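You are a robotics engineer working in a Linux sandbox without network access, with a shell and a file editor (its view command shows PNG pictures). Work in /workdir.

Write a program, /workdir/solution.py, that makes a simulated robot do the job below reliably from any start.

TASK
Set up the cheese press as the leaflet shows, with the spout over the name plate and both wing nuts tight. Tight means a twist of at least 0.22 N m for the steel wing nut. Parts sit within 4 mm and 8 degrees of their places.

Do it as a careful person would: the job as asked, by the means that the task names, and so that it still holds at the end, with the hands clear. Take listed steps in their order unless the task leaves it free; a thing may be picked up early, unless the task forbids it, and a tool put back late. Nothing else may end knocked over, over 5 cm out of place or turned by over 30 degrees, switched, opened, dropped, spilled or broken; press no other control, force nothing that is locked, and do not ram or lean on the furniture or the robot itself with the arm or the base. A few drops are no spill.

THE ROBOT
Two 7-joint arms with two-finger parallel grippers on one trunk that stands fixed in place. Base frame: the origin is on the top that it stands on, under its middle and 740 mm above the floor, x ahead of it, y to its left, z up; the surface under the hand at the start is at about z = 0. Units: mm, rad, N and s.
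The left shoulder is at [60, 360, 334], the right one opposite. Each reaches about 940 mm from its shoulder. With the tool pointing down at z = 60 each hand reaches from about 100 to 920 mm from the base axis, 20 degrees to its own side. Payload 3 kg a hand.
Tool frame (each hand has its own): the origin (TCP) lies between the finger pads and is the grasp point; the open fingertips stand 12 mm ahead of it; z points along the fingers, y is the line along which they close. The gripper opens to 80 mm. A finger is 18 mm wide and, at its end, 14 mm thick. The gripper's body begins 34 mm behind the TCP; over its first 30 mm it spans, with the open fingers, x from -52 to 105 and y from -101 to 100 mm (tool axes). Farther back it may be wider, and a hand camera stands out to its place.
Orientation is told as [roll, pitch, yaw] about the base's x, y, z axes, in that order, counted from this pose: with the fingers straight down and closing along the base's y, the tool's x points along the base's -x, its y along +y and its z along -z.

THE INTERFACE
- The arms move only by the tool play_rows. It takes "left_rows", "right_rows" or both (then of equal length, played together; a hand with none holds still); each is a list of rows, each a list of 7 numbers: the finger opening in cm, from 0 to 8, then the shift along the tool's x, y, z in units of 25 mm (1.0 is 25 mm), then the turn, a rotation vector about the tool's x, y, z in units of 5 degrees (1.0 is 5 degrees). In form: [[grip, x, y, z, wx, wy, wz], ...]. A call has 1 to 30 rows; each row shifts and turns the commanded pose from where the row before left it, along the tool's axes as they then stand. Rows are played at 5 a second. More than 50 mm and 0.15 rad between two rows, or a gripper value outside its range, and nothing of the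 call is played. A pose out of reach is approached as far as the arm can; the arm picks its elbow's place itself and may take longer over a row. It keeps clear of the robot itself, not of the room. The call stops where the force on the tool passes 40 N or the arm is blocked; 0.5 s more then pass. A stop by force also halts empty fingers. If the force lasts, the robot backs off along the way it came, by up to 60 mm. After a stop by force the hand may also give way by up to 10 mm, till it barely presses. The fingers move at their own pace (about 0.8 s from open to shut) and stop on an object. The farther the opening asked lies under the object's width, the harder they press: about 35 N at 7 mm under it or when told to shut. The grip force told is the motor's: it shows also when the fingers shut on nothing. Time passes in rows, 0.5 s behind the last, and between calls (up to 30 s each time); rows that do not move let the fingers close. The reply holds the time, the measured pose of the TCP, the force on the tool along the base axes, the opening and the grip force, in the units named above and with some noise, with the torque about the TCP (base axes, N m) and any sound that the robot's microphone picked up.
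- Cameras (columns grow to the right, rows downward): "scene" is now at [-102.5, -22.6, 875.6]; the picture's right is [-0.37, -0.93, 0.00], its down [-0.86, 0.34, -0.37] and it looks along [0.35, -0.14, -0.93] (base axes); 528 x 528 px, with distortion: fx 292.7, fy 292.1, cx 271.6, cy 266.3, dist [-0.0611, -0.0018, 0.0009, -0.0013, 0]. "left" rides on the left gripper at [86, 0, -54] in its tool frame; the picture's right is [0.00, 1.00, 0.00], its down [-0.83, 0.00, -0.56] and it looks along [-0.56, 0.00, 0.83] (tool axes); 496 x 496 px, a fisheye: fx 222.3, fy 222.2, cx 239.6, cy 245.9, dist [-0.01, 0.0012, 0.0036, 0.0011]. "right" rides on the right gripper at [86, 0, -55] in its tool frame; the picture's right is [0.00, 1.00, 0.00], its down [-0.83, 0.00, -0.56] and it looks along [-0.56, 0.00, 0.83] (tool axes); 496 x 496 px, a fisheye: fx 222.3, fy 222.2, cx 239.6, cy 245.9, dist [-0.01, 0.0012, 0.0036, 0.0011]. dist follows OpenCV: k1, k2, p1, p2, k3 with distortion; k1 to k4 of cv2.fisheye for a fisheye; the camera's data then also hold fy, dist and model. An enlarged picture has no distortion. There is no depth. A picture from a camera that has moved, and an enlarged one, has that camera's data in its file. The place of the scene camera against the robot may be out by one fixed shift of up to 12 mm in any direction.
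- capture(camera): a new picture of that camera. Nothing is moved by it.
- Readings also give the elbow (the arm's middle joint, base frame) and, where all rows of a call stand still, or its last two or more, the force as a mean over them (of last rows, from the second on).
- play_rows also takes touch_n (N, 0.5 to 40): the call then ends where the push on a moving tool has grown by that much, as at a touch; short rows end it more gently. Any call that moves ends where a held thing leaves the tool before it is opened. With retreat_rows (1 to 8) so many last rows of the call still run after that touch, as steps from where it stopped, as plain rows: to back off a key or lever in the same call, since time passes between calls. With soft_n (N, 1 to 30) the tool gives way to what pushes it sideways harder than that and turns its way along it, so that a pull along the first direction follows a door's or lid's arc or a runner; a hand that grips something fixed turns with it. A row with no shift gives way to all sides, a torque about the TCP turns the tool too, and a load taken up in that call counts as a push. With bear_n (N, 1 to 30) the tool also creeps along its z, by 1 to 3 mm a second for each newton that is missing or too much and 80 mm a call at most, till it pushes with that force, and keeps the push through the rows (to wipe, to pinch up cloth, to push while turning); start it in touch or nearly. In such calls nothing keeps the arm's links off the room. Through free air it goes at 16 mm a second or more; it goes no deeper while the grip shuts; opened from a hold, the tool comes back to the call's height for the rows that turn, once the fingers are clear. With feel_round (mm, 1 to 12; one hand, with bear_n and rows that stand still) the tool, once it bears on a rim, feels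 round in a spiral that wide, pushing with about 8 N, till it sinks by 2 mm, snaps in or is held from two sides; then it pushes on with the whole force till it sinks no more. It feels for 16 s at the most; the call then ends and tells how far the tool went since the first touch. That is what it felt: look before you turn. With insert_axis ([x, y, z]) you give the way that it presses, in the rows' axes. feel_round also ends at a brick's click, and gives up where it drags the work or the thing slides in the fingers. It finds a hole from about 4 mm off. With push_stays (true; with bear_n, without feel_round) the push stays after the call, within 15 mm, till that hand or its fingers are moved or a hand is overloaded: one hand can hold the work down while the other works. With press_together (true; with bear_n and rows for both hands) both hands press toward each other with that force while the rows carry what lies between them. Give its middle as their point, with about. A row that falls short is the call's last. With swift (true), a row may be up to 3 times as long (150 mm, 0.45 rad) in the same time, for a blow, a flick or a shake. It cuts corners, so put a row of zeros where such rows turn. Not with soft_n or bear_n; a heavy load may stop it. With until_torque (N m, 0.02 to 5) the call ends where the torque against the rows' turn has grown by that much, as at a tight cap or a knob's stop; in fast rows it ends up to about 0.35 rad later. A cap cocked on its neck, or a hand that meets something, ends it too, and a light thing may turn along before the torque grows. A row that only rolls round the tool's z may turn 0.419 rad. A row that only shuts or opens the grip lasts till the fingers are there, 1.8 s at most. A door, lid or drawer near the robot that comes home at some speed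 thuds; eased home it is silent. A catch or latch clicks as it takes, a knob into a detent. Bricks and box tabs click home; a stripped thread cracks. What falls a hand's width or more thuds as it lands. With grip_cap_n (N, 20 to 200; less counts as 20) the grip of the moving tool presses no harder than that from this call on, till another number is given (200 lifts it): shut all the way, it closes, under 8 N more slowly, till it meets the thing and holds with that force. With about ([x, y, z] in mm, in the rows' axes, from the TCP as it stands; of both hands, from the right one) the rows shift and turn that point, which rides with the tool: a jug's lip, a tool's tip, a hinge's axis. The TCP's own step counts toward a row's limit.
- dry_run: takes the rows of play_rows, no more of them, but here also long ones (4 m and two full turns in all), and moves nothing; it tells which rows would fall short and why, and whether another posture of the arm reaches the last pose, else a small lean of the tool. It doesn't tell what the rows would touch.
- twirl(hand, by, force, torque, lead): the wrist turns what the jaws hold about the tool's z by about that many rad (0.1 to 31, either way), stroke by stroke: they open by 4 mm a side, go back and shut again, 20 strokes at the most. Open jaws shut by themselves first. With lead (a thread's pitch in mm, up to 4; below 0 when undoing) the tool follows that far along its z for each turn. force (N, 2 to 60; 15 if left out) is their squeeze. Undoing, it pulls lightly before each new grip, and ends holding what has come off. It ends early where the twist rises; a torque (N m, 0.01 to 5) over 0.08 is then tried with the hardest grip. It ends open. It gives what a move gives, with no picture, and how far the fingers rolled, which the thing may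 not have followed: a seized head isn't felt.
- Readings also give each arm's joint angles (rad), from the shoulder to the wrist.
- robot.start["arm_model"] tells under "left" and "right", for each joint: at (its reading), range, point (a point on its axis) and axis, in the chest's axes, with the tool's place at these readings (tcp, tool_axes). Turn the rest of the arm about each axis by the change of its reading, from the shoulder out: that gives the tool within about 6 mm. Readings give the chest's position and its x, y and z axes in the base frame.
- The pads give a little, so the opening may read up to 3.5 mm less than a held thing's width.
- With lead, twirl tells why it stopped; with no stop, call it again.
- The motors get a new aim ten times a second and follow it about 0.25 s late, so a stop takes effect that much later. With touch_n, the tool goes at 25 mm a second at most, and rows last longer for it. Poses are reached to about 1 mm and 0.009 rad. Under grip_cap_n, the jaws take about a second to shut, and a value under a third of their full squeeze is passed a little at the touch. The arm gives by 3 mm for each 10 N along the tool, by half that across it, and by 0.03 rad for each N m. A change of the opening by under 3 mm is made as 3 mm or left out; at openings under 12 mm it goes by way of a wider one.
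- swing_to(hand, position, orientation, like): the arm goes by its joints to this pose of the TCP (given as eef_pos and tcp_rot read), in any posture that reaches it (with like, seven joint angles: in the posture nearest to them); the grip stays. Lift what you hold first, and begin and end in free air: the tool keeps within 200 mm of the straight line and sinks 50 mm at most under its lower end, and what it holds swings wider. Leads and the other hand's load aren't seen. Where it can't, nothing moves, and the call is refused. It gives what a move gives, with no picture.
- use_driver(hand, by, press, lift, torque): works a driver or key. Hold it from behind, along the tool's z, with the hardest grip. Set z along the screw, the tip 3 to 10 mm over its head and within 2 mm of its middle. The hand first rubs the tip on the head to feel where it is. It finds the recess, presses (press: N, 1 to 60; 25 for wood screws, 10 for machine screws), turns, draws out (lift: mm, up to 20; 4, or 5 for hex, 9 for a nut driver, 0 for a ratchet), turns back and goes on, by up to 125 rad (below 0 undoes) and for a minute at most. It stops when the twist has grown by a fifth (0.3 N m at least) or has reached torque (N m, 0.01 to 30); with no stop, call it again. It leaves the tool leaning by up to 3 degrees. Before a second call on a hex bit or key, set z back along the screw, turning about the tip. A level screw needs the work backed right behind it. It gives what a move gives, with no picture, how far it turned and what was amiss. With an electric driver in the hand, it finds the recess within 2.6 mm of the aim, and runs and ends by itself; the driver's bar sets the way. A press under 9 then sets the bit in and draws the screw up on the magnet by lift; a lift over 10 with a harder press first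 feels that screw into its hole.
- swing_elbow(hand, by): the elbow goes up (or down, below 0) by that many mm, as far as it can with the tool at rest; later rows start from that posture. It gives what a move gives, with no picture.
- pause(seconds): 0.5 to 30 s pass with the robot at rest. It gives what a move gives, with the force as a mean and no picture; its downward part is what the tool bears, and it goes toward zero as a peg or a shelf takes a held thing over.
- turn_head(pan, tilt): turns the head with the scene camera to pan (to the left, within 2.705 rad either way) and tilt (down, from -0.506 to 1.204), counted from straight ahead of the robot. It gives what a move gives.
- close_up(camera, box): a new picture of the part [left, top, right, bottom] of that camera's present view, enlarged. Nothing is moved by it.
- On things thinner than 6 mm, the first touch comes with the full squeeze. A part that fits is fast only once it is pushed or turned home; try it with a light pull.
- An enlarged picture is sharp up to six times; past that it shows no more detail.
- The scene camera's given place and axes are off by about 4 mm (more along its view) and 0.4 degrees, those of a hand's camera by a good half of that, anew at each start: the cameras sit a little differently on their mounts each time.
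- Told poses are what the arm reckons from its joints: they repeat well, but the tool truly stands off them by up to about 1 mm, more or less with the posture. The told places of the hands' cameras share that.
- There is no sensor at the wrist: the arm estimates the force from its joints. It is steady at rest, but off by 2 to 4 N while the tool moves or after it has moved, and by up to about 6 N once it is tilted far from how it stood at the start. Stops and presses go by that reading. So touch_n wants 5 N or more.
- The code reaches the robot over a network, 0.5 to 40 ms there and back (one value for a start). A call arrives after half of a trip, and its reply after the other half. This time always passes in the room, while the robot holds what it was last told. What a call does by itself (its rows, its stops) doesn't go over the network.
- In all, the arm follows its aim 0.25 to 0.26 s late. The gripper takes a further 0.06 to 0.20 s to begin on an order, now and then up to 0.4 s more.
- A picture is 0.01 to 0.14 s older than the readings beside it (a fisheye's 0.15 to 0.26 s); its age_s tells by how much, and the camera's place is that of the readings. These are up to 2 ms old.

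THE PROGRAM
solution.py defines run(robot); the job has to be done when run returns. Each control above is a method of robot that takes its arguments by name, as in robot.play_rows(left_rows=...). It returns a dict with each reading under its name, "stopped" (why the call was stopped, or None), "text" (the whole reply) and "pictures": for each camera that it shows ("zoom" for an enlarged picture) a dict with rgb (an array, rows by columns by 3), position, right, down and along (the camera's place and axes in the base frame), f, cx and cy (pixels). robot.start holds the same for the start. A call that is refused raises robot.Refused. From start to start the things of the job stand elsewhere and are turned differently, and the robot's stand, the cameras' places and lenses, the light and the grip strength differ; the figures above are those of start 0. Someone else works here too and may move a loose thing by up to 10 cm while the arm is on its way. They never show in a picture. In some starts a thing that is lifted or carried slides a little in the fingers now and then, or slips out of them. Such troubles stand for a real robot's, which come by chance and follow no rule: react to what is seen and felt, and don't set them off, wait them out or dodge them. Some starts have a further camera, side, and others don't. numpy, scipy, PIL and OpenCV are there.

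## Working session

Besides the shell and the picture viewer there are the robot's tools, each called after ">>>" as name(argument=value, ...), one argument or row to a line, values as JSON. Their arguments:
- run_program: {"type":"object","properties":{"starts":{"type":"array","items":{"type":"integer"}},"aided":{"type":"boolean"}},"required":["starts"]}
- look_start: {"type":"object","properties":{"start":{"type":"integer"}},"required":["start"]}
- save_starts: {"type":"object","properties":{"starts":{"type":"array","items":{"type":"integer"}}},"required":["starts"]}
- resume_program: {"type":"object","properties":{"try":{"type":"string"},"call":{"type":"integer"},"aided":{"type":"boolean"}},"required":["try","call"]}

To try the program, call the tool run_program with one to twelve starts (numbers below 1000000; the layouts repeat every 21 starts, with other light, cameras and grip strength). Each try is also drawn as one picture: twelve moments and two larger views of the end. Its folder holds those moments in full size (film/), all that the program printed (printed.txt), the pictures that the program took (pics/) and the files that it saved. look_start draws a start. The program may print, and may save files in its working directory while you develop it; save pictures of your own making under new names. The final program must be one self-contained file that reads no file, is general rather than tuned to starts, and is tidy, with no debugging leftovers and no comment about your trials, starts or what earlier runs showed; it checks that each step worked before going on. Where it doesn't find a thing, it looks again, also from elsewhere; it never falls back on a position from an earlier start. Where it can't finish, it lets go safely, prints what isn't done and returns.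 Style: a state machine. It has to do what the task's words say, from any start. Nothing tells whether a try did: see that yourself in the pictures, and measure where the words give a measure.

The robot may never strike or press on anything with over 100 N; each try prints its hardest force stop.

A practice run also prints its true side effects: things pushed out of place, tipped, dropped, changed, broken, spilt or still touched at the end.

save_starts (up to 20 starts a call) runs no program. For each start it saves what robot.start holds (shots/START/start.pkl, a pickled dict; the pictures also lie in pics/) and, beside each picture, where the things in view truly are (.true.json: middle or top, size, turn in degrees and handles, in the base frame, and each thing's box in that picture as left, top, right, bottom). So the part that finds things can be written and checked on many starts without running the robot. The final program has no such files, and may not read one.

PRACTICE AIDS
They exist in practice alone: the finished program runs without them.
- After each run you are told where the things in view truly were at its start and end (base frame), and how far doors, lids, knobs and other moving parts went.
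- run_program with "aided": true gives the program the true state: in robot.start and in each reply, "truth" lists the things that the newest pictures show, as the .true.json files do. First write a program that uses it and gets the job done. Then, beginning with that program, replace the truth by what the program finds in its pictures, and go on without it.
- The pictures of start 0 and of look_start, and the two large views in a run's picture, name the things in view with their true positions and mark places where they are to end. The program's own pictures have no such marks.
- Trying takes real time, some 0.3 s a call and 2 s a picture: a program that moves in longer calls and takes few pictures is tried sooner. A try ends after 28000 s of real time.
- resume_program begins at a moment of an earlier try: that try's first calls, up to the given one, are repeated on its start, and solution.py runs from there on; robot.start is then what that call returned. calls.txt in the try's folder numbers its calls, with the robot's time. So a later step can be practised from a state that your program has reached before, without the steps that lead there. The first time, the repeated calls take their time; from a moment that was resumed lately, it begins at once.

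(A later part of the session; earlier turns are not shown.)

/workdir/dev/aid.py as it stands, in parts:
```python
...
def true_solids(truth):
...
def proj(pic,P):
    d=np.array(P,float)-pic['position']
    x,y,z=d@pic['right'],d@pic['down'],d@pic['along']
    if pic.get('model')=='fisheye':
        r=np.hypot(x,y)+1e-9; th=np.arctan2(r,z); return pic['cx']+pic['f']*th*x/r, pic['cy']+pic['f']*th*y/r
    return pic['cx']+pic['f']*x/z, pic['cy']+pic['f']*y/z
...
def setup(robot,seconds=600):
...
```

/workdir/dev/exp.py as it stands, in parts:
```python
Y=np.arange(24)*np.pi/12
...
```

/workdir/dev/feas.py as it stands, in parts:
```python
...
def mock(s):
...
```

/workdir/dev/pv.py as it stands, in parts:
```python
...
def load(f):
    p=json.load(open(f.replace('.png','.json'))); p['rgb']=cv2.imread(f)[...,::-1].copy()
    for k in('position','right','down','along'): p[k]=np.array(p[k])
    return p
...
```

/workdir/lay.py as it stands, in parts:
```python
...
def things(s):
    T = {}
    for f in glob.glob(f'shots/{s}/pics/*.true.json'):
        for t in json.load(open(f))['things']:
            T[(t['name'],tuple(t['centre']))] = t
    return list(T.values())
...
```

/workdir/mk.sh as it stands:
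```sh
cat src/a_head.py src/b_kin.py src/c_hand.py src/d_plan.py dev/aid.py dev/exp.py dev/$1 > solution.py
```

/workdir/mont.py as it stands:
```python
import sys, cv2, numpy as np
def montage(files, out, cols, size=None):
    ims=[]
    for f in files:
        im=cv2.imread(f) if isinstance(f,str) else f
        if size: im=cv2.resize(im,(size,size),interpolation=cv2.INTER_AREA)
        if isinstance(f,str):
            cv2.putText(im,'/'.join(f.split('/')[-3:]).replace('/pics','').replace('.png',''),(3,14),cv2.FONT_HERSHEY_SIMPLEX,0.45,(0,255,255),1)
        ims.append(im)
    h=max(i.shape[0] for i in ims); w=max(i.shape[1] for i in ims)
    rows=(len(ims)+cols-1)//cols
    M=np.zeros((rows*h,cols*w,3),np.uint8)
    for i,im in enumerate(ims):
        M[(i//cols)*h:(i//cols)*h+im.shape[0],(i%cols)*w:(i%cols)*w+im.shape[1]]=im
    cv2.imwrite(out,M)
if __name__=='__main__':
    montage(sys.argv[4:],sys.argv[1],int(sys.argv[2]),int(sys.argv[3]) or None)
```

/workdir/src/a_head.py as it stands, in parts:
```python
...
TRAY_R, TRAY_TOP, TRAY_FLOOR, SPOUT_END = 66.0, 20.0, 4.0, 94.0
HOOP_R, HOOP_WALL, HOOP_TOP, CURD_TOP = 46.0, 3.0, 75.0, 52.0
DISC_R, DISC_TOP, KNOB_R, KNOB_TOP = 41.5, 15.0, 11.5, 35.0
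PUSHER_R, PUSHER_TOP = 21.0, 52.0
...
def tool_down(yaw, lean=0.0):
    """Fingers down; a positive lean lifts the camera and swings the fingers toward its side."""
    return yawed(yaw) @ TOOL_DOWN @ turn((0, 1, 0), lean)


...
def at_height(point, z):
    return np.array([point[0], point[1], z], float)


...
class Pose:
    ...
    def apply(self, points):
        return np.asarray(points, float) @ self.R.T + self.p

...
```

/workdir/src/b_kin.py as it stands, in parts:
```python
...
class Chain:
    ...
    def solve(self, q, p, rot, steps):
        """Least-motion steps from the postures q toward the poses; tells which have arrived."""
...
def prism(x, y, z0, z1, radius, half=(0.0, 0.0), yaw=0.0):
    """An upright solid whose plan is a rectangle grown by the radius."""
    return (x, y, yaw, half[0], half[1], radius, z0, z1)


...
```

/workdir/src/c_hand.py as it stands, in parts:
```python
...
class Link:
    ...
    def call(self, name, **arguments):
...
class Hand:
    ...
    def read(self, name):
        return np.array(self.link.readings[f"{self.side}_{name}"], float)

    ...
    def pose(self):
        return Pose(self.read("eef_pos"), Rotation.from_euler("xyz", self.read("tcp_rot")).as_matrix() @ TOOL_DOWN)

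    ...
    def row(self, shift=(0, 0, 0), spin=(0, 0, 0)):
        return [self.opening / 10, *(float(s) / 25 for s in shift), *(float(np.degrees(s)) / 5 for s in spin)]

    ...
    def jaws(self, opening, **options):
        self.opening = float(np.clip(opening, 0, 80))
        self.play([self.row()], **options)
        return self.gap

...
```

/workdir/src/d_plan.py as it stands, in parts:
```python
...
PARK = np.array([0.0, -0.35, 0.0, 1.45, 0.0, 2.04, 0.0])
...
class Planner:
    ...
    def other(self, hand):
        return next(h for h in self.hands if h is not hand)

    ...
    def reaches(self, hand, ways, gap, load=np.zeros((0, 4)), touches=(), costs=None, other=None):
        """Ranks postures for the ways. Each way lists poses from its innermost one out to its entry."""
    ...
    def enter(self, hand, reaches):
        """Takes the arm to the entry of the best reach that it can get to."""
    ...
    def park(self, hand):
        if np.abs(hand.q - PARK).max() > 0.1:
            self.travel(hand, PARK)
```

View /workdir/pics/m1.png

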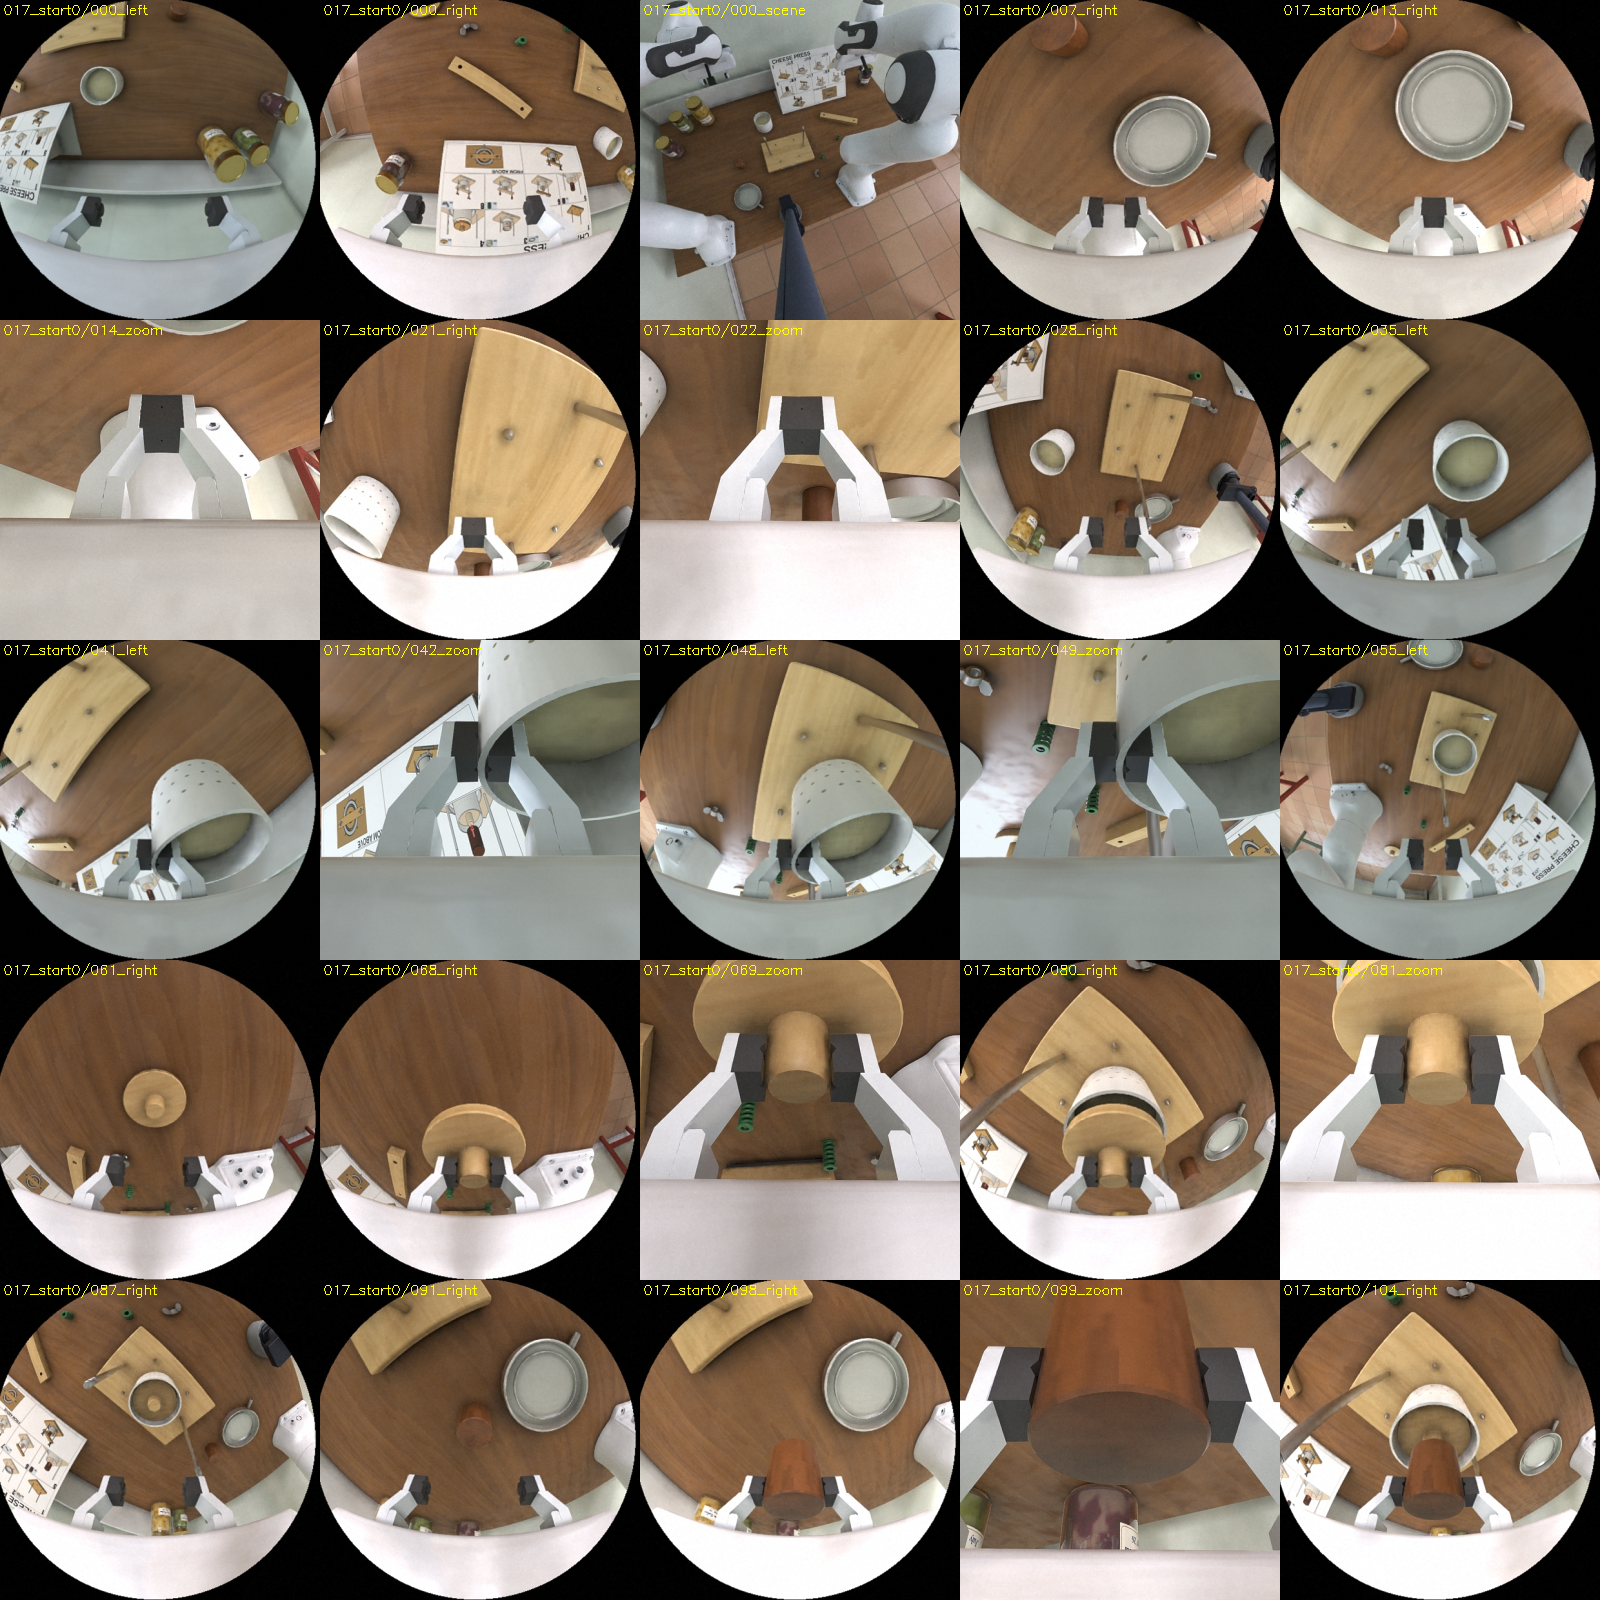

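```bash
cd /workdir; python mont.py pics/m1.png 5 330 $(for s in $(seq 0 19); do echo shots/$s/pics/000_scene.png; done); ls shots/1/pics; cat shots/1/pics/000_left.json; python - <<'EOF'
import sys; sys.path.insert(0,'/workdir')
from lay import things
import numpy as np
P={}
for s in range(20):
    for t in things(s): P.setdefault(t['name'],[]).append(t['centre'][:2]+[t['yaw']])
for k,v in P.items(): v=np.array(v); print(k,len(v),v.min(0),v.max(0))
EOF
```

```text
000_left.json
000_left.png
000_left.true.json
000_right.json
000_right.png
000_right.true.json
000_scene.json
000_scene.png
000_scene.true.json
{"position": [468.1, 78.8, 340.7], "right": [0.0005, 1.0, 0.0019], "down": [0.8275, -0.0015, 0.5615], "along": [0.5615, 0.0013, -0.8275], "f": 222.3, "cx": 239.6, "cy": 245.9, "fy": 222.2, "dist": [-0.01, 0.0012, 0.0036, 0.0011], "model": "fisheye", "age_s": 0.17}press base 20 [ 198. -224. -157.] [482. 424. 180.]
drip tray 20 [ 141.   35. -146.] [488. 558. 161.]
curd hoop 20 [  93. -430. -175.] [522. 176. 162.]
follower disc 20 [  53. -608. -178.] [458. -57. 178.]
pusher block 20 [ 163. -249. -180.] [549. 474. 176.]
press beam 19 [ 106. -648. -114.] [484.  27. 178.]
press spring 38 [  14. -682. -179.] [484. 246. 160.]
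steel wing nut 40 [  83. -619. -175.] [480. 158. 137.]
cheese press leaflet 19 [ 602. -477.  -99.] [661.  91. -82.]
canning jar 35 [ 540. -730. -104.] [690. 880. -76.]
```

View /workdir/pics/m1.png

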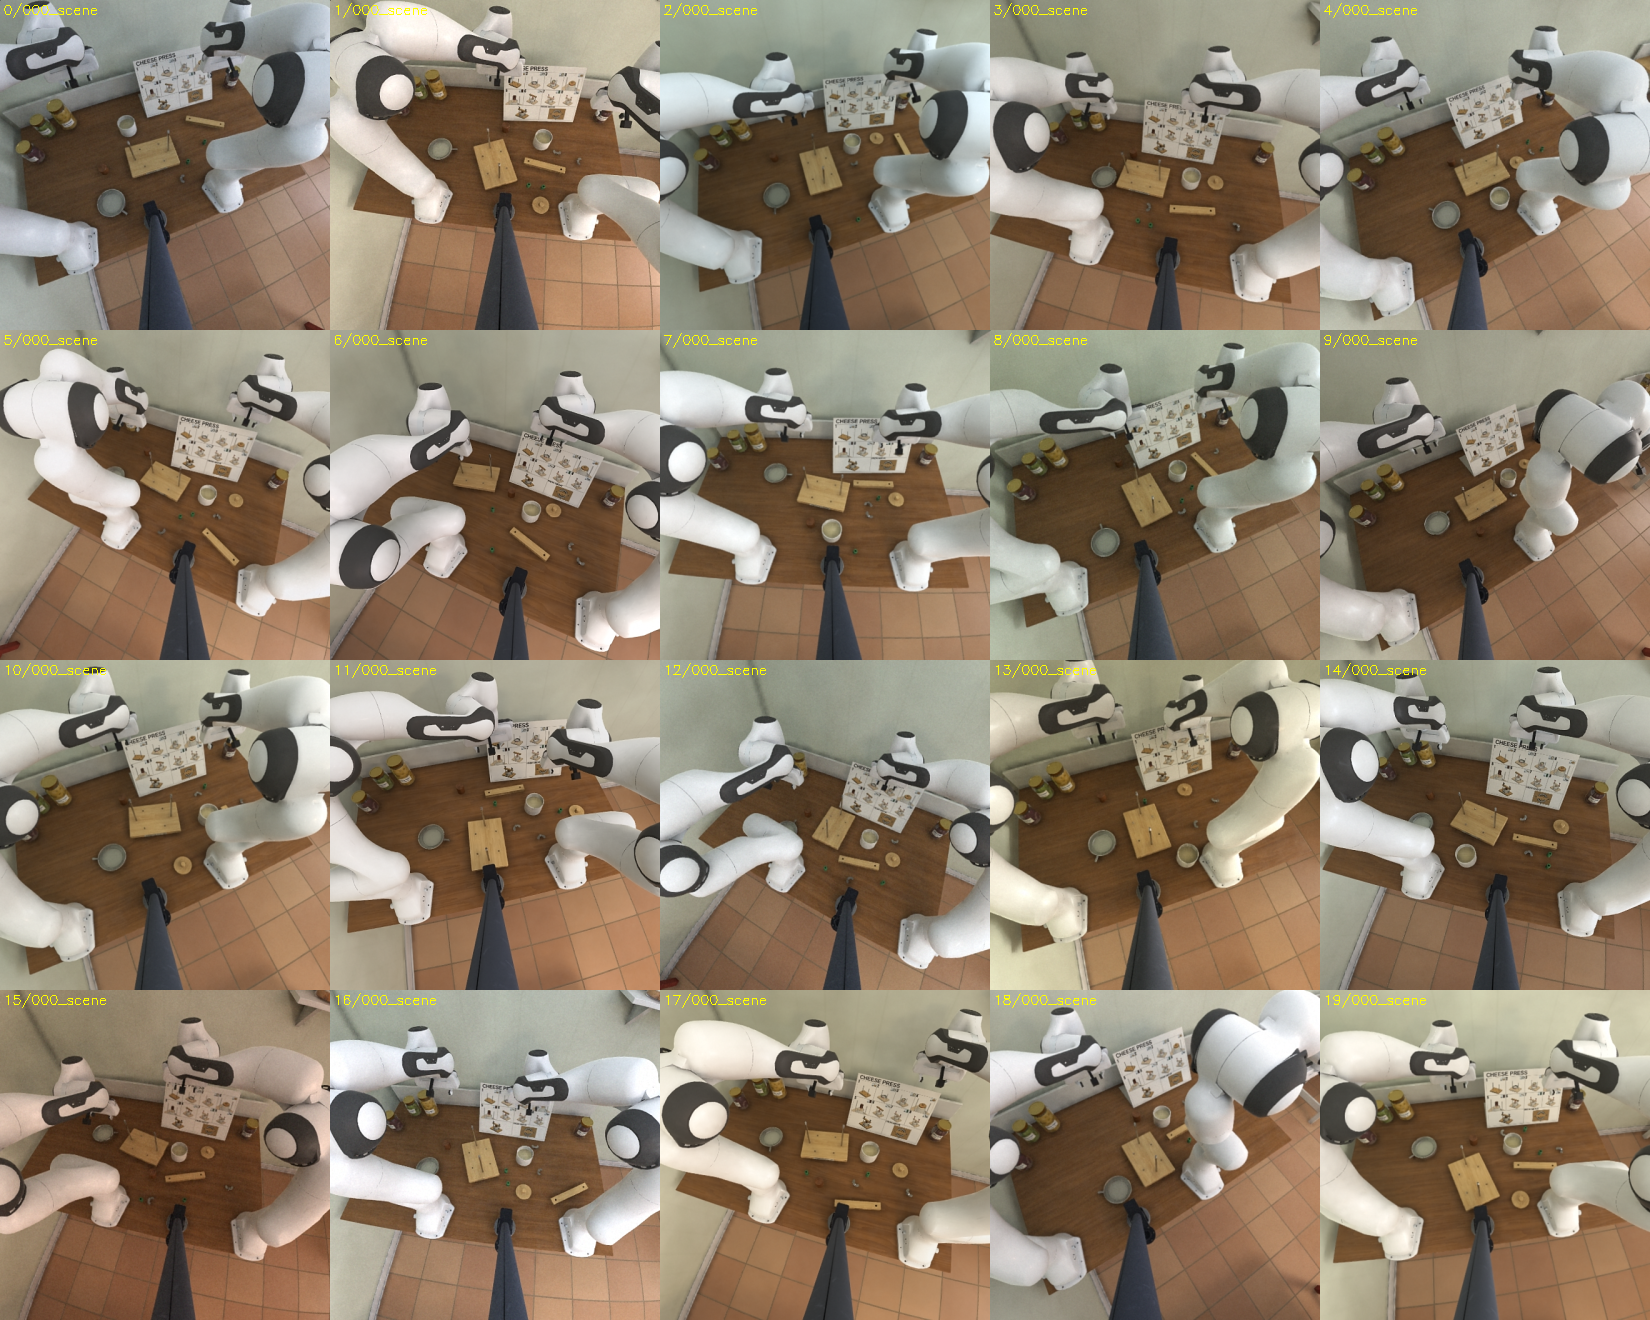

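```bash
cd /workdir; python - <<'EOF'
exec(open('dev/feas.py').read().split("if __name__")[0])
L,R,pl,T,B=mock(0)
for lean in(-.35,.35):
  Rm=tool_down(0,lean); cam=np.array([350,-360,700.]); p=cam-Rm@np.array([86,0,-54.])
  q,ok=R.chain.solve(PARK[None],p[None],Rm[None],30); print(lean,q,ok,p,Rm@np.array([-.56,0,.83]))
for s in range(20):
    st=pickle.load(open(f'/workdir/shots/{s}/start.pkl','rb')); print(s,st['left_eef_pos'],st['left_tcp_rot'],st['right_eef_pos'],st['right_tcp_rot'],st['head pan, tilt'])
EOF
cat runs/017_start0/pics/014_zoom.json; python -c "
import cv2; print(cv2.imread('/workdir/runs/017_start0/pics/014_zoom.png').shape, cv2.imread('/workdir/runs/017_start0/pics/194_zoom.png').shape)"
```

```text
-0.35 [[ 0.   -0.58  0.    1.83  0.    1.54  0.  ]] [ True] [ 449.3  -360.    678.76] [ 0.81  0.   -0.59]
0.35 [[ 0.   -0.28  0.    1.57  0.    2.2   0.  ]] [ True] [ 412.27 -360.    619.78] [ 0.24  0.   -0.97]
0 [586.4, 100.4, 343.3] [0.0, 0.0, 0.002] [460.8, -488.6, 299.1] [-0.002, 0.0, 0.002] [-0.375, 1.187]
1 [554.1, 79.2, 286.3] [0.002, 0.0, 0.0] [364.9, -371.0, 344.8] [-0.003, 0.001, 0.0] [0.112, 1.197]
2 [484.6, -25.2, 278.5] [0.0, 0.0, 0.0] [427.4, -520.9, 313.8] [0.0, 0.0, 0.0] [-0.305, 1.096]
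3 [505.7, 430.2, 292.6] [0.0, 0.0, 0.0] [553.0, -48.7, 329.2] [0.0, 0.0, -0.002] [0.199, 1.002]
4 [635.1, -4.1, 323.0] [0.0, 0.0, 0.0] [402.3, -484.2, 345.0] [-0.001, 0.002, 0.0] [-0.464, 1.054]
5 [464.4, 516.4, 250.1] [0.0, 0.0, 0.0] [648.7, -21.3, 332.9] [0.0, 0.0, 0.0] [0.429, 1.117]
6 [331.8, 433.2, 343.8] [0.0, 0.0, 0.0] [582.4, 69.4, 341.4] [-0.002, 0.0, 0.0] [0.414, 1.019]
7 [528.5, 208.9, 276.1] [0.0, 0.0, 0.0] [501.3, -249.9, 256.2] [0.0, 0.0, 0.0] [0.035, 1.093]
8 [511.6, -102.0, 265.3] [-0.003, 0.0, 0.005] [461.4, -507.9, 287.4] [0.0, 0.0, 0.002] [-0.374, 1.141]
9 [530.1, -61.6, 347.4] [0.0, 0.0, 0.0] [69.1, -779.7, 298.8] [0.0, 0.0, 0.0] [-0.496, 1.059]
10 [584.5, -78.1, 334.9] [0.002, 0.0, 0.002] [450.0, -499.0, 309.5] [0.0, 0.0, -0.002] [-0.401, 1.105]
11 [530.4, -94.8, 290.9] [0.002, 0.002, 0.0] [364.3, -374.8, 277.7] [-0.005, -0.002, 0.002] [-0.206, 1.157]
12 [303.7, 469.8, 347.3] [0.0, 0.0, 0.002] [598.7, 58.4, 255.8] [0.0, 0.0, 0.0] [0.478, 1.037]
13 [584.2, 1.6, 347.7] [0.0, 0.0, 0.001] [573.4, -360.3, 240.8] [0.0, 0.0, 0.0] [-0.325, 1.138]
14 [522.1, 423.5, 307.8] [0.0, -0.002, 0.002] [589.0, -18.7, 334.0] [0.0, 0.0, 0.002] [0.222, 1.11]
15 [363.3, 446.3, 285.2] [-0.002, 0.0, 0.0] [548.8, 81.9, 351.4] [0.0, 0.0, 0.0] [0.213, 1.093]
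16 [541.6, 373.5, 327.2] [0.0, 0.0, 0.002] [546.4, -54.2, 259.5] [0.0, 0.0, 0.001] [0.122, 1.073]
17 [487.5, 221.0, 307.5] [0.002, 0.0, 0.0] [631.0, -247.5, 354.6] [0.0, 0.0, 0.0] [0.264, 1.105]
18 [568.4, -106.5, 293.3] [0.0, 0.0, 0.002] [69.3, -779.8, 359.9] [0.0, 0.0, 0.0] [-0.543, 1.154]
19 [603.1, 53.2, 261.6] [0.0, 0.0, 0.0] [427.1, -385.0, 349.1] [0.0, 0.0, 0.001] [-0.129, 1.107]
{"position": [258.5, 153.8, 166.4], "right": [-0.6951, -0.7189, -0.0018], "down": [-0.5964, 0.5754, 0.5597], "along": [-0.4013, 0.3901, -0.8287], "f": 361.3, "cx": 252.7, "cy": 15.5, "age_s": 0.228}(496, 496, 3) (528, 528, 3)
```

```bash
cd /workdir; sed -i 's/^PARK = .*/PARK = np.array([0.0, -0.28, 0.0, 1.57, 0.0, 2.2, 0.0])/' src/d_plan.py
sed -i 's/HOOP_R, HOOP_WALL, HOOP_TOP, CURD_TOP = 46.0, 3.0, 75.0, 52.0/HOOP_R, HOOP_WALL, HOOP_TOP, CURD_TOP = 46.0, 3.0, 75.0, 48.0/; s/= 41.5, 15.0, 11.5, 35.0/= 41.5, 12.0, 11.5, 35.0/' src/a_head.py
cat > dev/c1.py <<'EOF'
import pickle
REC=[]
def shot(link,cam,tag,box=None):
    r=link.call('capture',camera=cam) if box is None else link.call('close_up',camera=cam,box=[int(b) for b in box])
    pic=r['pictures'][cam if box is None else 'zoom']
    REC.append(dict(tag=tag,cam=cam,zoom=box is not None,truth=r.get('truth'),readings={k:v for k,v in link.readings.items() if k.startswith(('left_','right_'))}))
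    pickle.dump(REC,open('rec.pkl','wb')); return pic
def box_of(pic,pts,n):
    uv=np.array([proj(pic,p) for p in pts]); c=(uv.min(0)+uv.max(0))/2; h=min((uv.max(0)-uv.min(0)).max()/2,n/2-1); c=np.clip(c,h,n-1-h)
    return [c[0]-h,c[1]-h,c[0]+h,c[1]+h]
def run(robot):
    link,L,R,pl=setup(robot,500); T=list(robot.start['truth'])
    link.call('play_rows',left_rows=[L.row((0,0,-s)) for s in(20,40,40,40,20)],right_rows=[R.row((0,0,-s)) for s in(20,40,40,40,20)])
    L.aim,R.aim=L.pose,R.pose
    for h in sorted((L,R),key=lambda h:-abs(h.pose.p[1])): pl.park(h)
    link.call('turn_head',pan=0,tilt=1.2)
    seen={}
    def note():
        for t in link.truth: seen[(t['name'],tuple(t['centre']))]=t
    for h,s in((L,1),(R,-1)):
        pic=shot(link,h.side,'park'); note()
        for x in(180,580):
            for y in(-250,140,560):
                shot(link,h.side,'tile',box_of(pic,[(x+a,s*y+b,0) for a in(-230,230) for b in(-230,230)],496))
        shot(link,h.side,'fingers80',box_of(pic,h.pose.apply([(0,-58,0),(0,58,0)]),496))
        h.jaws(30); shot(link,h.side,'fingers30',box_of(pic,h.pose.apply([(0,-30,0),(0,30,0)]),496))
    pic=shot(link,'scene','park'); note()
    for y in(-300,300): shot(link,'scene','tile',box_of(pic,[(350+a,y+b,0) for a in(-330,330) for b in(-330,330)],528))
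    T=list(seen.values()); pl.solids=true_solids(T); rng=np.random.default_rng(int(abs(T[0]['centre'][0])))
    pl.solids['walls']=[prism(1275,0,0,2000,0,(500,2000)),prism(0,1600,0,2000,0,(2000,1000))]
    jobs=[t for t in T if t['name'] not in('canning jar','cheese press leaflet')]
    jobs.sort(key=lambda t:t['centre'][1])
    for i,t in enumerate(jobs):
        h=R if i<len(jobs)*.55 else L
        z={'press base':290,'curd hoop':160}.get(t['name'],120); span=max(t['size'][:2])/2+22
        lean=rng.choice([0,.3,.7]) if 'nut' in t['name'] else rng.choice([0,0,.3])
        ways=[[Pose(at_height(t['centre'],z),tool_down(a,lean))] for a in Y[::2]]
        try:
            pl.park(pl.other(h)); pl.enter(h,pl.reaches(h,ways,30,other=PARK))
        except Trouble as e: print('skip',e); continue
        pic=shot(link,h.side,t['name'])
        shot(link,h.side,t['name'],box_of(pic,[np.array(t['centre'])+(a,b,c) for a in(-span,span) for b in(-span,span) for c in(-10,10)],496))
EOF
sh mk.sh c1.py
```

```text
(no output)
```

>>> run_program(
  starts=[22,23,24,25],
  aided=true,
)

```text
start 22: the program ran to its end; ended at 56 s after 61 calls; force stops 0; side effects: none; picture: runs/028_start22/film.png
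truly, at the start (base frame, mm): press base middle [245.0, 73.0, 110.0], turned -157.0 degrees; drip tray middle [302.0, 370.0, 10.0], turned 6.0 degrees; curd hoop middle [404.0, -172.0, 38.0], turned -90.0 degrees; follower disc middle [53.0, -178.0, 18.0], turned -121.0 degrees; pusher block middle [469.0, 36.0, 26.0], turned 97.0 degrees; press beam middle [262.0, -191.0, 11.0], turned -99.0 degrees; press spring middle [142.0, -185.0, 16.0], turned -172.0 degrees; press spring middle [145.0, -111.0, 16.0], turned 16.0 degrees; steel wing nut middle [313.0, -382.0, 9.0], turned -15.0 degrees; steel wing nut middle [351.0, -261.0, 9.0], turned 82.0 degrees; cheese press leaflet middle [647.0, -145.0, 133.0], turned -85.0 degrees; canning jar middle [620.0, -530.0, 63.0], turned -104.0 degrees
truly, at the end (base frame, mm): press base middle [245.0, 73.0, 110.0], turned -157.0 degrees; drip tray middle [302.0, 370.0, 10.0], turned 6.0 degrees; curd hoop middle [404.0, -172.0, 38.0], turned -90.0 degrees; follower disc middle [53.0, -178.0, 18.0], turned -121.0 degrees; pusher block middle [469.0, 36.0, 26.0], turned 97.0 degrees; press beam middle [262.0, -191.0, 11.0], turned -99.0 degrees; press spring middle [142.0, -185.0, 16.0], turned -172.0 degrees; press spring middle [145.0, -111.0, 16.0], turned 16.0 degrees; steel wing nut middle [313.0, -382.0, 9.0], turned -15.0 degrees; steel wing nut middle [351.0, -261.0, 9.0], turned 82.0 degrees
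 qerr 0.12 [-0.33  0.2   1.16  2.63  2.72 -0.46 -3.51]
  #38 swing r t23.5 p[497.8, -136.9, 273.7] r[-0.579, 0.623, 2.425] F[0.7, -0.6, 1.1] T[0.06, 0.01, -0.12] g29.8/0   qerr 0.01 [-0.13 -0.02  0.96  2.6   1.33 -0.5  -3.25]
  #39 swing r t26.1 p[427.3, 76.9, 451.8] r[0.241, 1.257, -2.098] F[1.4, -1.5, -0.7] T[0.38, -0.18, 0.17] g29.8/0   qerr 0.04 [ 0.01 -0.26  0.81  2.57 -0.09 -0.52 -2.96]
  #40 swing r t28.7 p[228.3, 96.5, 411.9] r[0.922, 0.475, -0.649] F[2.8, -1.2, -0.6] T[0.36, 0.09, 0.0] g29.8/0   qerr 0.01 [ 0.23 -0.48  0.59  2.54 -1.47 -0.54 -2.71]
  #41 swing r t31.3 p[261.4, -85.8, 382.5] r[0.525, -0.525, -0.164] F[0.5, 0.1, 2.4] T[-0.06, 0.07, -0.26] g29.8/0   qerr 0.01 [ 0.44 -0.7   0.39  2.52 -2.86 -0.57 -2.47]
  #42 swing r t33.3 p[141.6, -185.0, 119.6] r[0.002, -0.004, -0.002] F[0.0, -0.6, 2.0] T[0.15, -0.03, 0.08] g29.8/0   qerr 0.07 [-0.21 -0.22  1.15  2.87 -2.62 -0.41 -2.69]
skip the right arm cannot get there
  #45 swing r t34.9 p[161.2, -176.5, 173.1] r[0.038, -0.094, -0.004] F[0.0, 0.0, 1.9] T[0.2, -0.13, -0.22] g29.8/0   qerr 0.05 [ 0.11 -0.44  0.8   2.85 -2.64 -0.56 -2.68]
  #46 swing r t37.4 p[332.7, -32.7, 226.3] r[0.536, 0.316, -1.478] F[0.1, 0.0, -0.3] T[0.06, 0.0, -0.26] g29.8/0   qerr 0.02 [ 0.31 -0.28  0.39  2.8  -1.34 -0.02 -2.65]
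  #47 swing r t39.9 p[404.5, -172.0, 160.1] r[0.0, -0.002, 3.142] F[-0.6, 2.3, 0.1] T[-0.16, -0.13, 0.11] g29.8/0   qerr 0.02 [ 0.51 -0.13 -0.01  2.75 -0.    0.53 -2.64]
  #50 swing r t41.7 p[404.5, -172.1, 220.6] r[0.0, 0.002, -3.139] F[-0.6, 0.1, -0.3] T[0.2, 0.1, 0.06] g29.8/0   qerr 0.00 [ 0.51 -0.29 -0.01  2.71 -0.01  0.72 -2.64]
  #51 swing r t46.0 p[410.0, -360.2, 621.7] r[0.002, 0.349, 0.004] F[-0.2, 0.7, 1.0] T[0.21, -0.05, 0.09] g29.8/0   qerr 0.04 [-0.04 -0.28  0.03  1.57  0.01  2.2  -0.01]
  #52 swing l t48.5 p[469.3, 82.3, 318.9] r[0.269, 0.303, -0.159] F[-0.4, 3.6, -0.2] T[-0.34, -0.07, 0.03] g30.4/0   qerr 0.14 [ 0.29  0.1   0.36  1.94 -0.13  1.5   0.49]
  #53 swing l t50.3 p[145.0, -110.6, 120.3] r[0.007, 0.3, -0.524] F[-0.7, 3.3, 0.2] T[-0.3, 0.03, 0.11] g30.4/0   qerr 0.01 [ 0.31  0.48  1.    2.31 -0.28  0.8   1.  ]
  #56 swing l t52.9 p[468.5, 35.2, 120.0] r[0.0, 0.002, -0.002] F[-0.4, 0.9, -0.4] T[-0.02, -0.02, 0.22] g30.4/0   qerr 0.00 [ 0.3   0.3   0.36  2.32 -0.2   0.55  0.81]
  #59 swing l t56.0 p[244.9, 72.5, 290.1] r[0.002, -0.003, 0.0] F[0.0, 1.2, -0.6] T[0.07, -0.05, -0.1] g30.4/0   qerr 0.01 [ 0.85 -0.61  0.15  2.76  0.1   0.99  0.92]
skip the left arm cannot get there

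start 23: the program ran to its end; ended at 47 s after 57 calls; force stops 0; side effects: none; picture: runs/028_start23/film.png
truly, at the start (base frame, mm): press base middle [323.0, -91.0, 110.0], turned 180.0 degrees; drip tray middle [237.0, 161.0, 10.0], turned -107.0 degrees; curd hoop middle [415.0, -306.0, 38.0], turned 151.0 degrees; follower disc middle [427.0, -473.0, 18.0], turned -86.0 degrees; pusher block middle [471.0, 132.0, 26.0], turned 176.0 degrees; press beam middle [306.0, -595.0, 11.0], turned 178.0 degrees; press spring middle [14.0, -191.0, 16.0], turned -29.0 degrees; press spring middle [129.0, -505.0, 16.0], turned -149.0 degrees; steel wing nut middle [220.0, -527.0, 9.0], turned -8.0 degrees; steel wing nut middle [305.0, -285.0, 9.0], turned 93.0 degrees; cheese press leaflet middle [625.0, -430.0, 133.0], turned -99.0 degrees; canning jar middle [620.0, -730.0, 63.0], turned -104.0 degrees
truly, at the end (base frame, mm): press base middle [323.0, -91.0, 110.0], turned 180.0 degrees; drip tray middle [237.0, 161.0, 10.0], turned -107.0 degrees; curd hoop middle [415.0, -306.0, 38.0], turned 151.0 degrees; follower disc middle [427.0, -473.0, 18.0], turned -86.0 degrees; pusher block middle [471.0, 132.0, 26.0], turned 176.0 degrees; press beam middle [306.0, -595.0, 11.0], turned 178.0 degrees; press spring middle [14.0, -191.0, 16.0], turned -29.0 degrees; press spring middle [129.0, -505.0, 16.0], turned -149.0 degrees; steel wing nut middle [220.0, -527.0, 9.0], turned -8.0 degrees; steel wing nut middle [305.0, -285.0, 9.0], turned 93.0 degrees; canning jar middle [540.0, 480.0, 63.0], turned -104.0 degrees
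, 0.003] F[2.5, -2.3, 1.7] T[0.34, 0.12, 0.0] g30.0/0    
  #28 swing r t12.5 p[305.7, -594.9, 119.7] r[0.0, 0.298, -0.522] F[0.4, -1.8, 1.4] T[0.21, 0.03, -0.01] g30.0/0   qerr 0.11 [-0.63 -0.03 -0.12  2.72 -0.1   0.74 -0.14]
skip the right arm cannot get there
  #31 swing r t16.9 p[315.8, -681.3, 165.7] r[-0.147, -0.436, -0.182] F[1.1, -1.6, 2.5] T[0.27, 0.33, 0.22] g30.0/0   qerr 0.01 [-0.61 -0.1  -0.13  2.78  1.36  0.09 -1.87]
  #32 swing r t20.0 p[155.7, -520.0, 162.6] r[-0.067, 0.159, 0.002] F[1.0, -1.8, 0.7] T[0.15, -0.02, 0.05] g30.0/0   qerr 0.10 [-0.72 -0.17 -0.02  2.83  2.85 -0.57 -3.63]
  #33 swing r t21.1 p[128.6, -504.5, 120.1] r[-0.004, 0.297, -0.003] F[1.2, -2.0, 2.1] T[0.24, 0.06, 0.05] g30.0/0   qerr 0.11 [-0.69  0.04  0.01  2.85  2.75 -0.51 -3.46]
  #36 swing r t23.4 p[153.7, -519.3, 163.1] r[-0.072, 0.167, 0.002] F[0.3, -0.8, 0.2] T[0.1, 0.02, 0.01] g30.0/0   qerr 0.05 [-0.78 -0.17  0.04  2.84  2.85 -0.57 -3.64]
  #37 swing r t26.4 p[405.6, -625.1, 168.5] r[-0.17, -0.447, 0.101] F[-0.1, -0.3, 2.1] T[0.0, 0.08, 0.17] g30.0/0   qerr 0.01 [-0.53 -0.05  0.02  2.71  1.37  0.11 -1.92]
  #38 swing r t29.4 p[426.7, -472.9, 119.6] r[0.002, 0.3, 0.0] F[-0.2, -1.6, 1.8] T[0.31, -0.08, 0.13] g30.0/0   qerr 0.11 [-0.37  0.07  0.1   2.58 -0.12  0.78 -0.18]
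  #41 swing r t30.9 p[414.7, -305.5, 160.2] r[-0.005, 0.004, 0.522] F[3.1, -1.0, 1.5] T[0.14, 0.19, 0.11] g30.0/0   qerr 0.01 [ 0.07 -0.23  0.09  2.85  0.03  0.52 -0.39]
  #44 swing r t32.5 p[305.3, -284.5, 120.3] r[-0.004, 0.698, -0.004] F[2.5, -1.5, 0.8] T[0.24, 0.1, -0.05] g30.0/0   qerr 0.07 [0.08 0.   0.13 2.71 0.15 1.12 0.1 ]
  #47 swing r t35.2 p[410.1, -360.2, 621.5] r[-0.002, 0.344, 0.002] F[1.8, 0.0, 0.1] T[0.01, 0.13, 0.01] g30.0/0   qerr 0.01 [-0.01 -0.28  0.01  1.57 -0.    2.2  -0.01]
skip the left arm cannot get there
  #48 swing l t37.6 p[323.0, -91.6, 290.3] r[0.0, 0.305, -1.047] F[1.8, -0.7, 0.0] T[0.21, 0.16, 0.11] g29.4/0   qerr 0.06 [ 0.99  0.14  0.06  1.95 -0.01  1.35  0.  ]
  #51 swing l t39.6 p[470.8, 132.4, 120.0] r[0.0, -0.002, -0.525] F[0.4, -1.0, 0.7] T[0.11, 0.03, 0.02] g29.4/0   qerr 0.03 [ 0.53  0.17 -0.03  2.5   0.01  0.47 -0.03]
  #54 swing l t42.5 p[469.2, -30.7, 276.9] r[-0.166, -0.523, -0.993] F[2.1, -1.5, -1.9] T[-0.1, 0.2, -0.06] g29.4/0   qerr 0.07 [ 0.52 -0.01  0.24  2.37  0.76  0.41 -0.93]
  #55 swing l t46.5 p[236.9, 161.2, 119.9] r[0.003, -0.002, -1.566] F[-0.7, -1.8, 1.4] T[0.17, -0.15, 0.13] g29.4/0   qerr 0.14 [-0.15  0.2   1.13  2.62  2.72 -0.46 -3.36]

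start 24: the program ran to its end; ended at 46 s after 59 calls; force stops 0; side effects: none; picture: runs/028_start24/film.png
truly, at the start (base frame, mm): press base middle [366.0, 195.0, 110.0], turned -93.0 degrees; drip tray middle [345.0, 408.0, 10.0], turned 92.0 degrees; curd hoop middle [397.0, -50.0, 38.0], turned -148.0 degrees; follower disc middle [417.0, -185.0, 18.0], turned 77.0 degrees; pusher block middle [508.0, 292.0, 26.0], turned -180.0 degrees; press beam middle [239.0, -79.0, 11.0], turned 97.0 degrees; press spring middle [135.0, 166.0, 16.0], turned 160.0 degrees; press spring middle [126.0, 103.0, 16.0], turned -148.0 degrees; steel wing nut middle [200.0, -295.0, 9.0], turned -141.0 degrees; steel wing nut middle [214.0, 134.0, 9.0], turned -175.0 degrees; cheese press leaflet middle [634.0, 42.0, 133.0], turned -91.0 degrees; canning jar middle [690.0, 580.0, 84.0], turned -76.0 degrees; canning jar middle [620.0, -430.0, 63.0], turned -104.0 degrees; canning jar middle [680.0, 700.0, 63.0], turned -90.0 degrees; canning jar middle [540.0, 780.0, 63.0], turned -104.0 degrees
truly, at the end (base frame, mm): press base middle [366.0, 195.0, 110.0], turned -93.0 degrees; drip tray middle [345.0, 408.0, 10.0], turned 92.0 degrees; curd hoop middle [397.0, -50.0, 38.0], turned -148.0 degrees; follower disc middle [417.0, -185.0, 18.0], turned 77.0 degrees; pusher block middle [508.0, 292.0, 26.0], turned -180.0 degrees; press beam middle [239.0, -79.0, 11.0], turned 97.0 degrees; press spring middle [135.0, 166.0, 16.0], turned 160.0 degrees; press spring middle [126.0, 103.0, 16.0], turned -148.0 degrees; steel wing nut middle [200.0, -295.0, 9.0], turned -141.0 degrees; steel wing nut middle [214.0, 134.0, 9.0], turned -175.0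 degrees; canning jar middle [690.0, 580.0, 84.0], turned -76.0 degrees; canning jar middle [540.0, 780.0, 63.0], turned -104.0 degrees; canning jar middle [680.0, 700.0, 63.0], turned -90.0 degrees
1.5, 0.5] T[-0.07, 0.04, -0.06] g29.7/0   qerr 0.01 [ 0.92 -0.15  0.1   2.94  0.05  0.35 -0.08]
  #34 swing r t16.1 p[397.6, -50.1, 160.4] r[0.0, 0.0, 1.047] F[0.0, 0.4, 0.2] T[-0.1, 0.15, -0.27] g29.7/0   qerr 0.02 [ 0.77  0.04 -0.02  2.54  0.    0.57 -0.31]
skip the right arm cannot get there
  #37 swing r t17.7 p[188.1, -63.2, 142.0] r[0.416, 0.372, 1.585] F[0.4, -1.2, 1.1] T[0.28, 0.25, -0.27] g29.7/0   qerr 0.25 [ 0.9  -0.01  0.17  2.61  0.22  1.07 -0.59]
  #38 swing r t19.2 p[213.5, 133.8, 120.1] r[0.0, 0.005, 2.094] F[-0.2, 1.2, -2.2] T[0.04, 0.1, 0.05] g29.7/0   qerr 0.01 [ 0.57  0.35  0.67  2.32 -0.41  0.58 -0.54]
  #41 swing r t21.6 p[484.2, 75.5, 424.6] r[-0.192, -0.075, 1.569] F[0.4, 1.6, -2.1] T[-0.11, 0.27, -0.22] g29.7/0   qerr 0.04 [ 0.28  0.04  0.55  1.84 -0.12  1.09 -0.69]
  #42 swing r t24.5 p[410.4, -359.6, 621.2] r[0.002, 0.352, 0.002] F[-1.2, -0.1, 0.0] T[0.1, 0.07, -0.25] g29.7/0   qerr 0.01 [-0.01 -0.28  0.01  1.57  0.    2.2  -0.  ]
  #43 swing l t27.7 p[638.9, 191.1, 495.6] r[0.182, 1.187, -2.476] F[1.4, -0.3, 0.9] T[-0.33, 0.08, -0.06] g30.2/0   qerr 0.05 [ 0.22 -0.18  0.2   2.14 -1.38  0.81 -1.3 ]
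  #44 swing l t29.5 p[450.3, 4.6, 292.9] r[-0.82, 0.429, 1.461] F[4.2, 0.9, 1.4] T[-0.13, 0.45, -0.49] g30.2/0   qerr 0.05 [ 0.33 -0.12  0.31  2.42 -2.08  0.11 -1.95]
  #45 swing l t31.2 p[161.5, 147.3, 162.9] r[-0.084, 0.157, 0.002] F[-0.4, 0.0, 0.4] T[0.01, 0.14, -0.09] g30.2/0   qerr 0.10 [ 0.64 -0.07  0.22  2.7  -2.79 -0.57 -2.57]
  #46 swing l t32.2 p[135.2, 166.5, 119.6] r[-0.001, 0.3, -0.004] F[-1.0, 0.8, 2.8] T[-0.05, 0.0, 0.12] g30.2/0   qerr 0.09 [ 0.62  0.13  0.21  2.71 -2.76 -0.54 -2.66]
  #49 swing l t34.9 p[386.0, 57.6, 226.0] r[-0.607, 0.199, 1.586] F[-0.7, -0.5, 0.9] T[-0.1, 0.01, -0.14] g30.2/0   qerr 0.03 [ 0.53 -0.22  0.13  2.73 -1.38  0.21 -2.66]
  #50 swing l t37.5 p[365.6, 195.0, 290.1] r[-0.004, 0.002, -3.138] F[0.5, 1.1, 0.2] T[0.01, 0.15, -0.06] g30.2/0   qerr 0.02 [ 0.52 -0.58 -0.02  2.75 -0.02  0.98 -2.63]
  #53 swing l t39.4 p[508.2, 291.6, 119.5] r[-0.002, -0.004, -2.619] F[-1.5, 0.4, 1.5] T[-0.04, -0.13, -0.13] g30.2/0   qerr 0.04 [ 0.2   0.13 -0.04  2.56  0.02  0.46 -2.48]
  #56 swing l t44.7 p[432.2, 418.9, 123.4] r[0.045, 0.377, 1.042] F[-0.3, 0.6, -1.1] T[-0.09, 0.17, -0.2] g30.2/0   qerr 0.08 [ 0.04  0.06 -0.27  2.59  0.35  0.83  0.52]
  #57 swing l t46.0 p[344.6, 408.0, 120.1] r[0.0, 0.298, 0.527] F[2.0, -0.3, -1.3] T[0.12, 0.47, -0.16] g30.2/0   qerr 0.02 [-0.19 -0.17 -0.01  2.88  0.14  0.71  0.2 ]

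start 25: the program ran to its end; ended at 57 s after 70 calls; force stops 0; side effects: none; picture: runs/028_start25/film.png
truly, at the start (base frame, mm): press base middle [325.0, -199.0, 110.0], turned 89.0 degrees; drip tray middle [208.0, 60.0, 10.0], turned 134.0 degrees; curd hoop middle [150.0, -212.0, 38.0], turned 12.0 degrees; follower disc middle [301.0, -404.0, 18.0], turned 45.0 degrees; pusher block middle [461.0, -76.0, 26.0], turned -37.0 degrees; press beam middle [170.0, -531.0, 11.0], turned 82.0 degrees; press spring middle [393.0, -532.0, 16.0], turned 68.0 degrees; press spring middle [312.0, -578.0, 16.0], turned -167.0 degrees; steel wing nut middle [328.0, -514.0, 9.0], turned 4.0 degrees; steel wing nut middle [214.0, -365.0, 9.0], turned 95.0 degrees; canning jar middle [690.0, 180.0, 84.0], turned -76.0 degrees; cheese press leaflet middle [633.0, -384.0, 133.0], turned -86.0 degrees; canning jar middle [680.0, 300.0, 63.0], turned -90.0 degrees
truly, at the end (base frame, mm): press base middle [325.0, -199.0, 110.0], turned 89.0 degrees; drip tray middle [208.0, 60.0, 10.0], turned 134.0 degrees; curd hoop middle [150.0, -212.0, 38.0], turned 12.0 degrees; follower disc middle [301.0, -404.0, 18.0], turned 45.0 degrees; pusher block middle [461.0, -76.0, 26.0], turned -37.0 degrees; press beam middle [170.0, -531.0, 11.0], turned 82.0 degrees; press spring middle [393.0, -532.0, 16.0], turned 68.0 degrees; press spring middle [312.0, -578.0, 16.0], turned -167.0 degrees; steel wing nut middle [328.0, -514.0, 9.0], turned 4.0 degrees; steel wing nut middle [214.0, -365.0, 9.0], turned 95.0 degrees
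] r[-0.016, 0.286, 1.051] F[2.1, 0.0, 0.9] T[0.11, 0.22, -0.06] g29.7/0   qerr 0.01 [ 0.24  0.02  0.17  2.86  2.76 -0.52 -3.44]
  #48 swing_to REFUSED swing_to was refused: it found no way there; nothing moved {'hand': 'right', 'position': [214.00000000000006, -365.00000000000006, 120.0], 'orientation': [0.0, 0.30000000000000027, 1.0471975511965976], 'like': [0.2182288798769628, 0.04463444139135186, 0.18675719567490262, 2.857358864983063, 2.7569341686452637, -0.515424487487378, -3.4215278681866943]}
  #49 play_ r t29.5 p[215.4, -364.0, 121.6] r[-0.007, 0.291, 1.045] F[1.0, 1.2, 1.9] T[-0.04, 0.12, -0.16] g29.7/0    
  #52 swing r t32.4 p[646.1, -480.3, 403.3] r[-0.923, -0.733, 1.375] F[-0.1, -1.0, -1.6] T[0.14, -0.23, -0.05] g29.7/0   qerr 0.02 [-0.02 -0.14 -0.18  2.27  1.66  0.41 -2.64]
  #53 swing r t35.4 p[460.4, -692.0, 686.6] r[-0.639, -0.555, 1.22] F[0.3, -1.5, 0.6] T[0.33, -0.14, 0.06] g29.7/0   qerr 0.03 [-0.36 -0.29 -0.46  1.68  0.6   1.34 -1.88]
  #54 swing r t39.4 p[410.3, -360.2, 621.3] r[0.003, 0.351, 0.0] F[1.9, -0.7, 0.4] T[0.19, 0.24, -0.17] g29.7/0   qerr 0.02 [-0.02 -0.28  0.02  1.57  0.01  2.2  -0.01]
  #55 swing l t44.6 p[449.8, 90.3, 519.9] r[0.339, 0.101, 3.04] F[-0.7, 1.7, 2.5] T[-0.05, -0.01, -0.02] g29.7/0   qerr 0.01 [-0.08 -0.46  0.45  2.07  0.52  1.33 -3.  ]
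  #56 swing l t46.3 p[429.6, -60.2, 316.0] r[-0.044, 0.155, 2.452] F[-1.1, 1.9, 1.9] T[-0.16, -0.09, -0.09] g29.7/0   qerr 0.00 [ 0.23 -0.02  0.63  2.17 -0.08  0.84 -2.92]
  #57 swing l t47.8 p[149.9, -211.9, 159.6] r[-0.004, 0.301, 1.573] F[-0.6, 1.7, 0.7] T[-0.09, 0.08, -0.11] g29.7/0   qerr 0.01 [ 0.54  0.41  0.81  2.28 -0.67  0.34 -2.83]
  #60 swing l t50.1 p[453.5, -68.7, 391.3] r[-0.016, 0.032, 2.496] F[-1.9, 0.1, -0.5] T[0.08, -0.24, -0.01] g29.7/0   qerr 0.04 [ 0.56  0.05  0.28  1.86 -0.04  1.2  -2.93]
  #61 swing l t51.4 p[324.8, -199.3, 290.0] r[0.002, 0.0, 2.093] F[0.6, 2.0, 1.0] T[-0.12, 0.02, -0.19] g29.7/0   qerr 0.00 [ 0.72  0.27  0.44  1.85 -0.13  1.05 -2.98]
  #64 swing l t53.0 p[461.8, -75.2, 119.6] r[-0.002, -0.003, 2.618] F[-0.3, -1.4, 2.0] T[0.04, -0.26, 0.14] g29.7/0   qerr 0.05 [ 0.78  0.44  0.05  2.06 -0.03  0.65 -2.82]
  #67 swing l t54.6 p[460.7, -75.8, 339.4] r[-0.002, 0.0, 2.616] F[0.2, 0.9, 0.9] T[0.01, -0.09, 0.0] g29.7/0   qerr 0.05 [ 0.73  0.13  0.1   1.89 -0.02  1.13 -2.83]
  #68 swing l t57.1 p[207.7, 60.4, 120.0] r[-0.002, -0.002, 2.616] F[-0.3, -0.3, 1.1] T[0.12, -0.12, 0.07] g29.7/0   qerr 0.05 [ 1.01 -0.15  0.12  2.93  0.05  0.36 -2.58]
```

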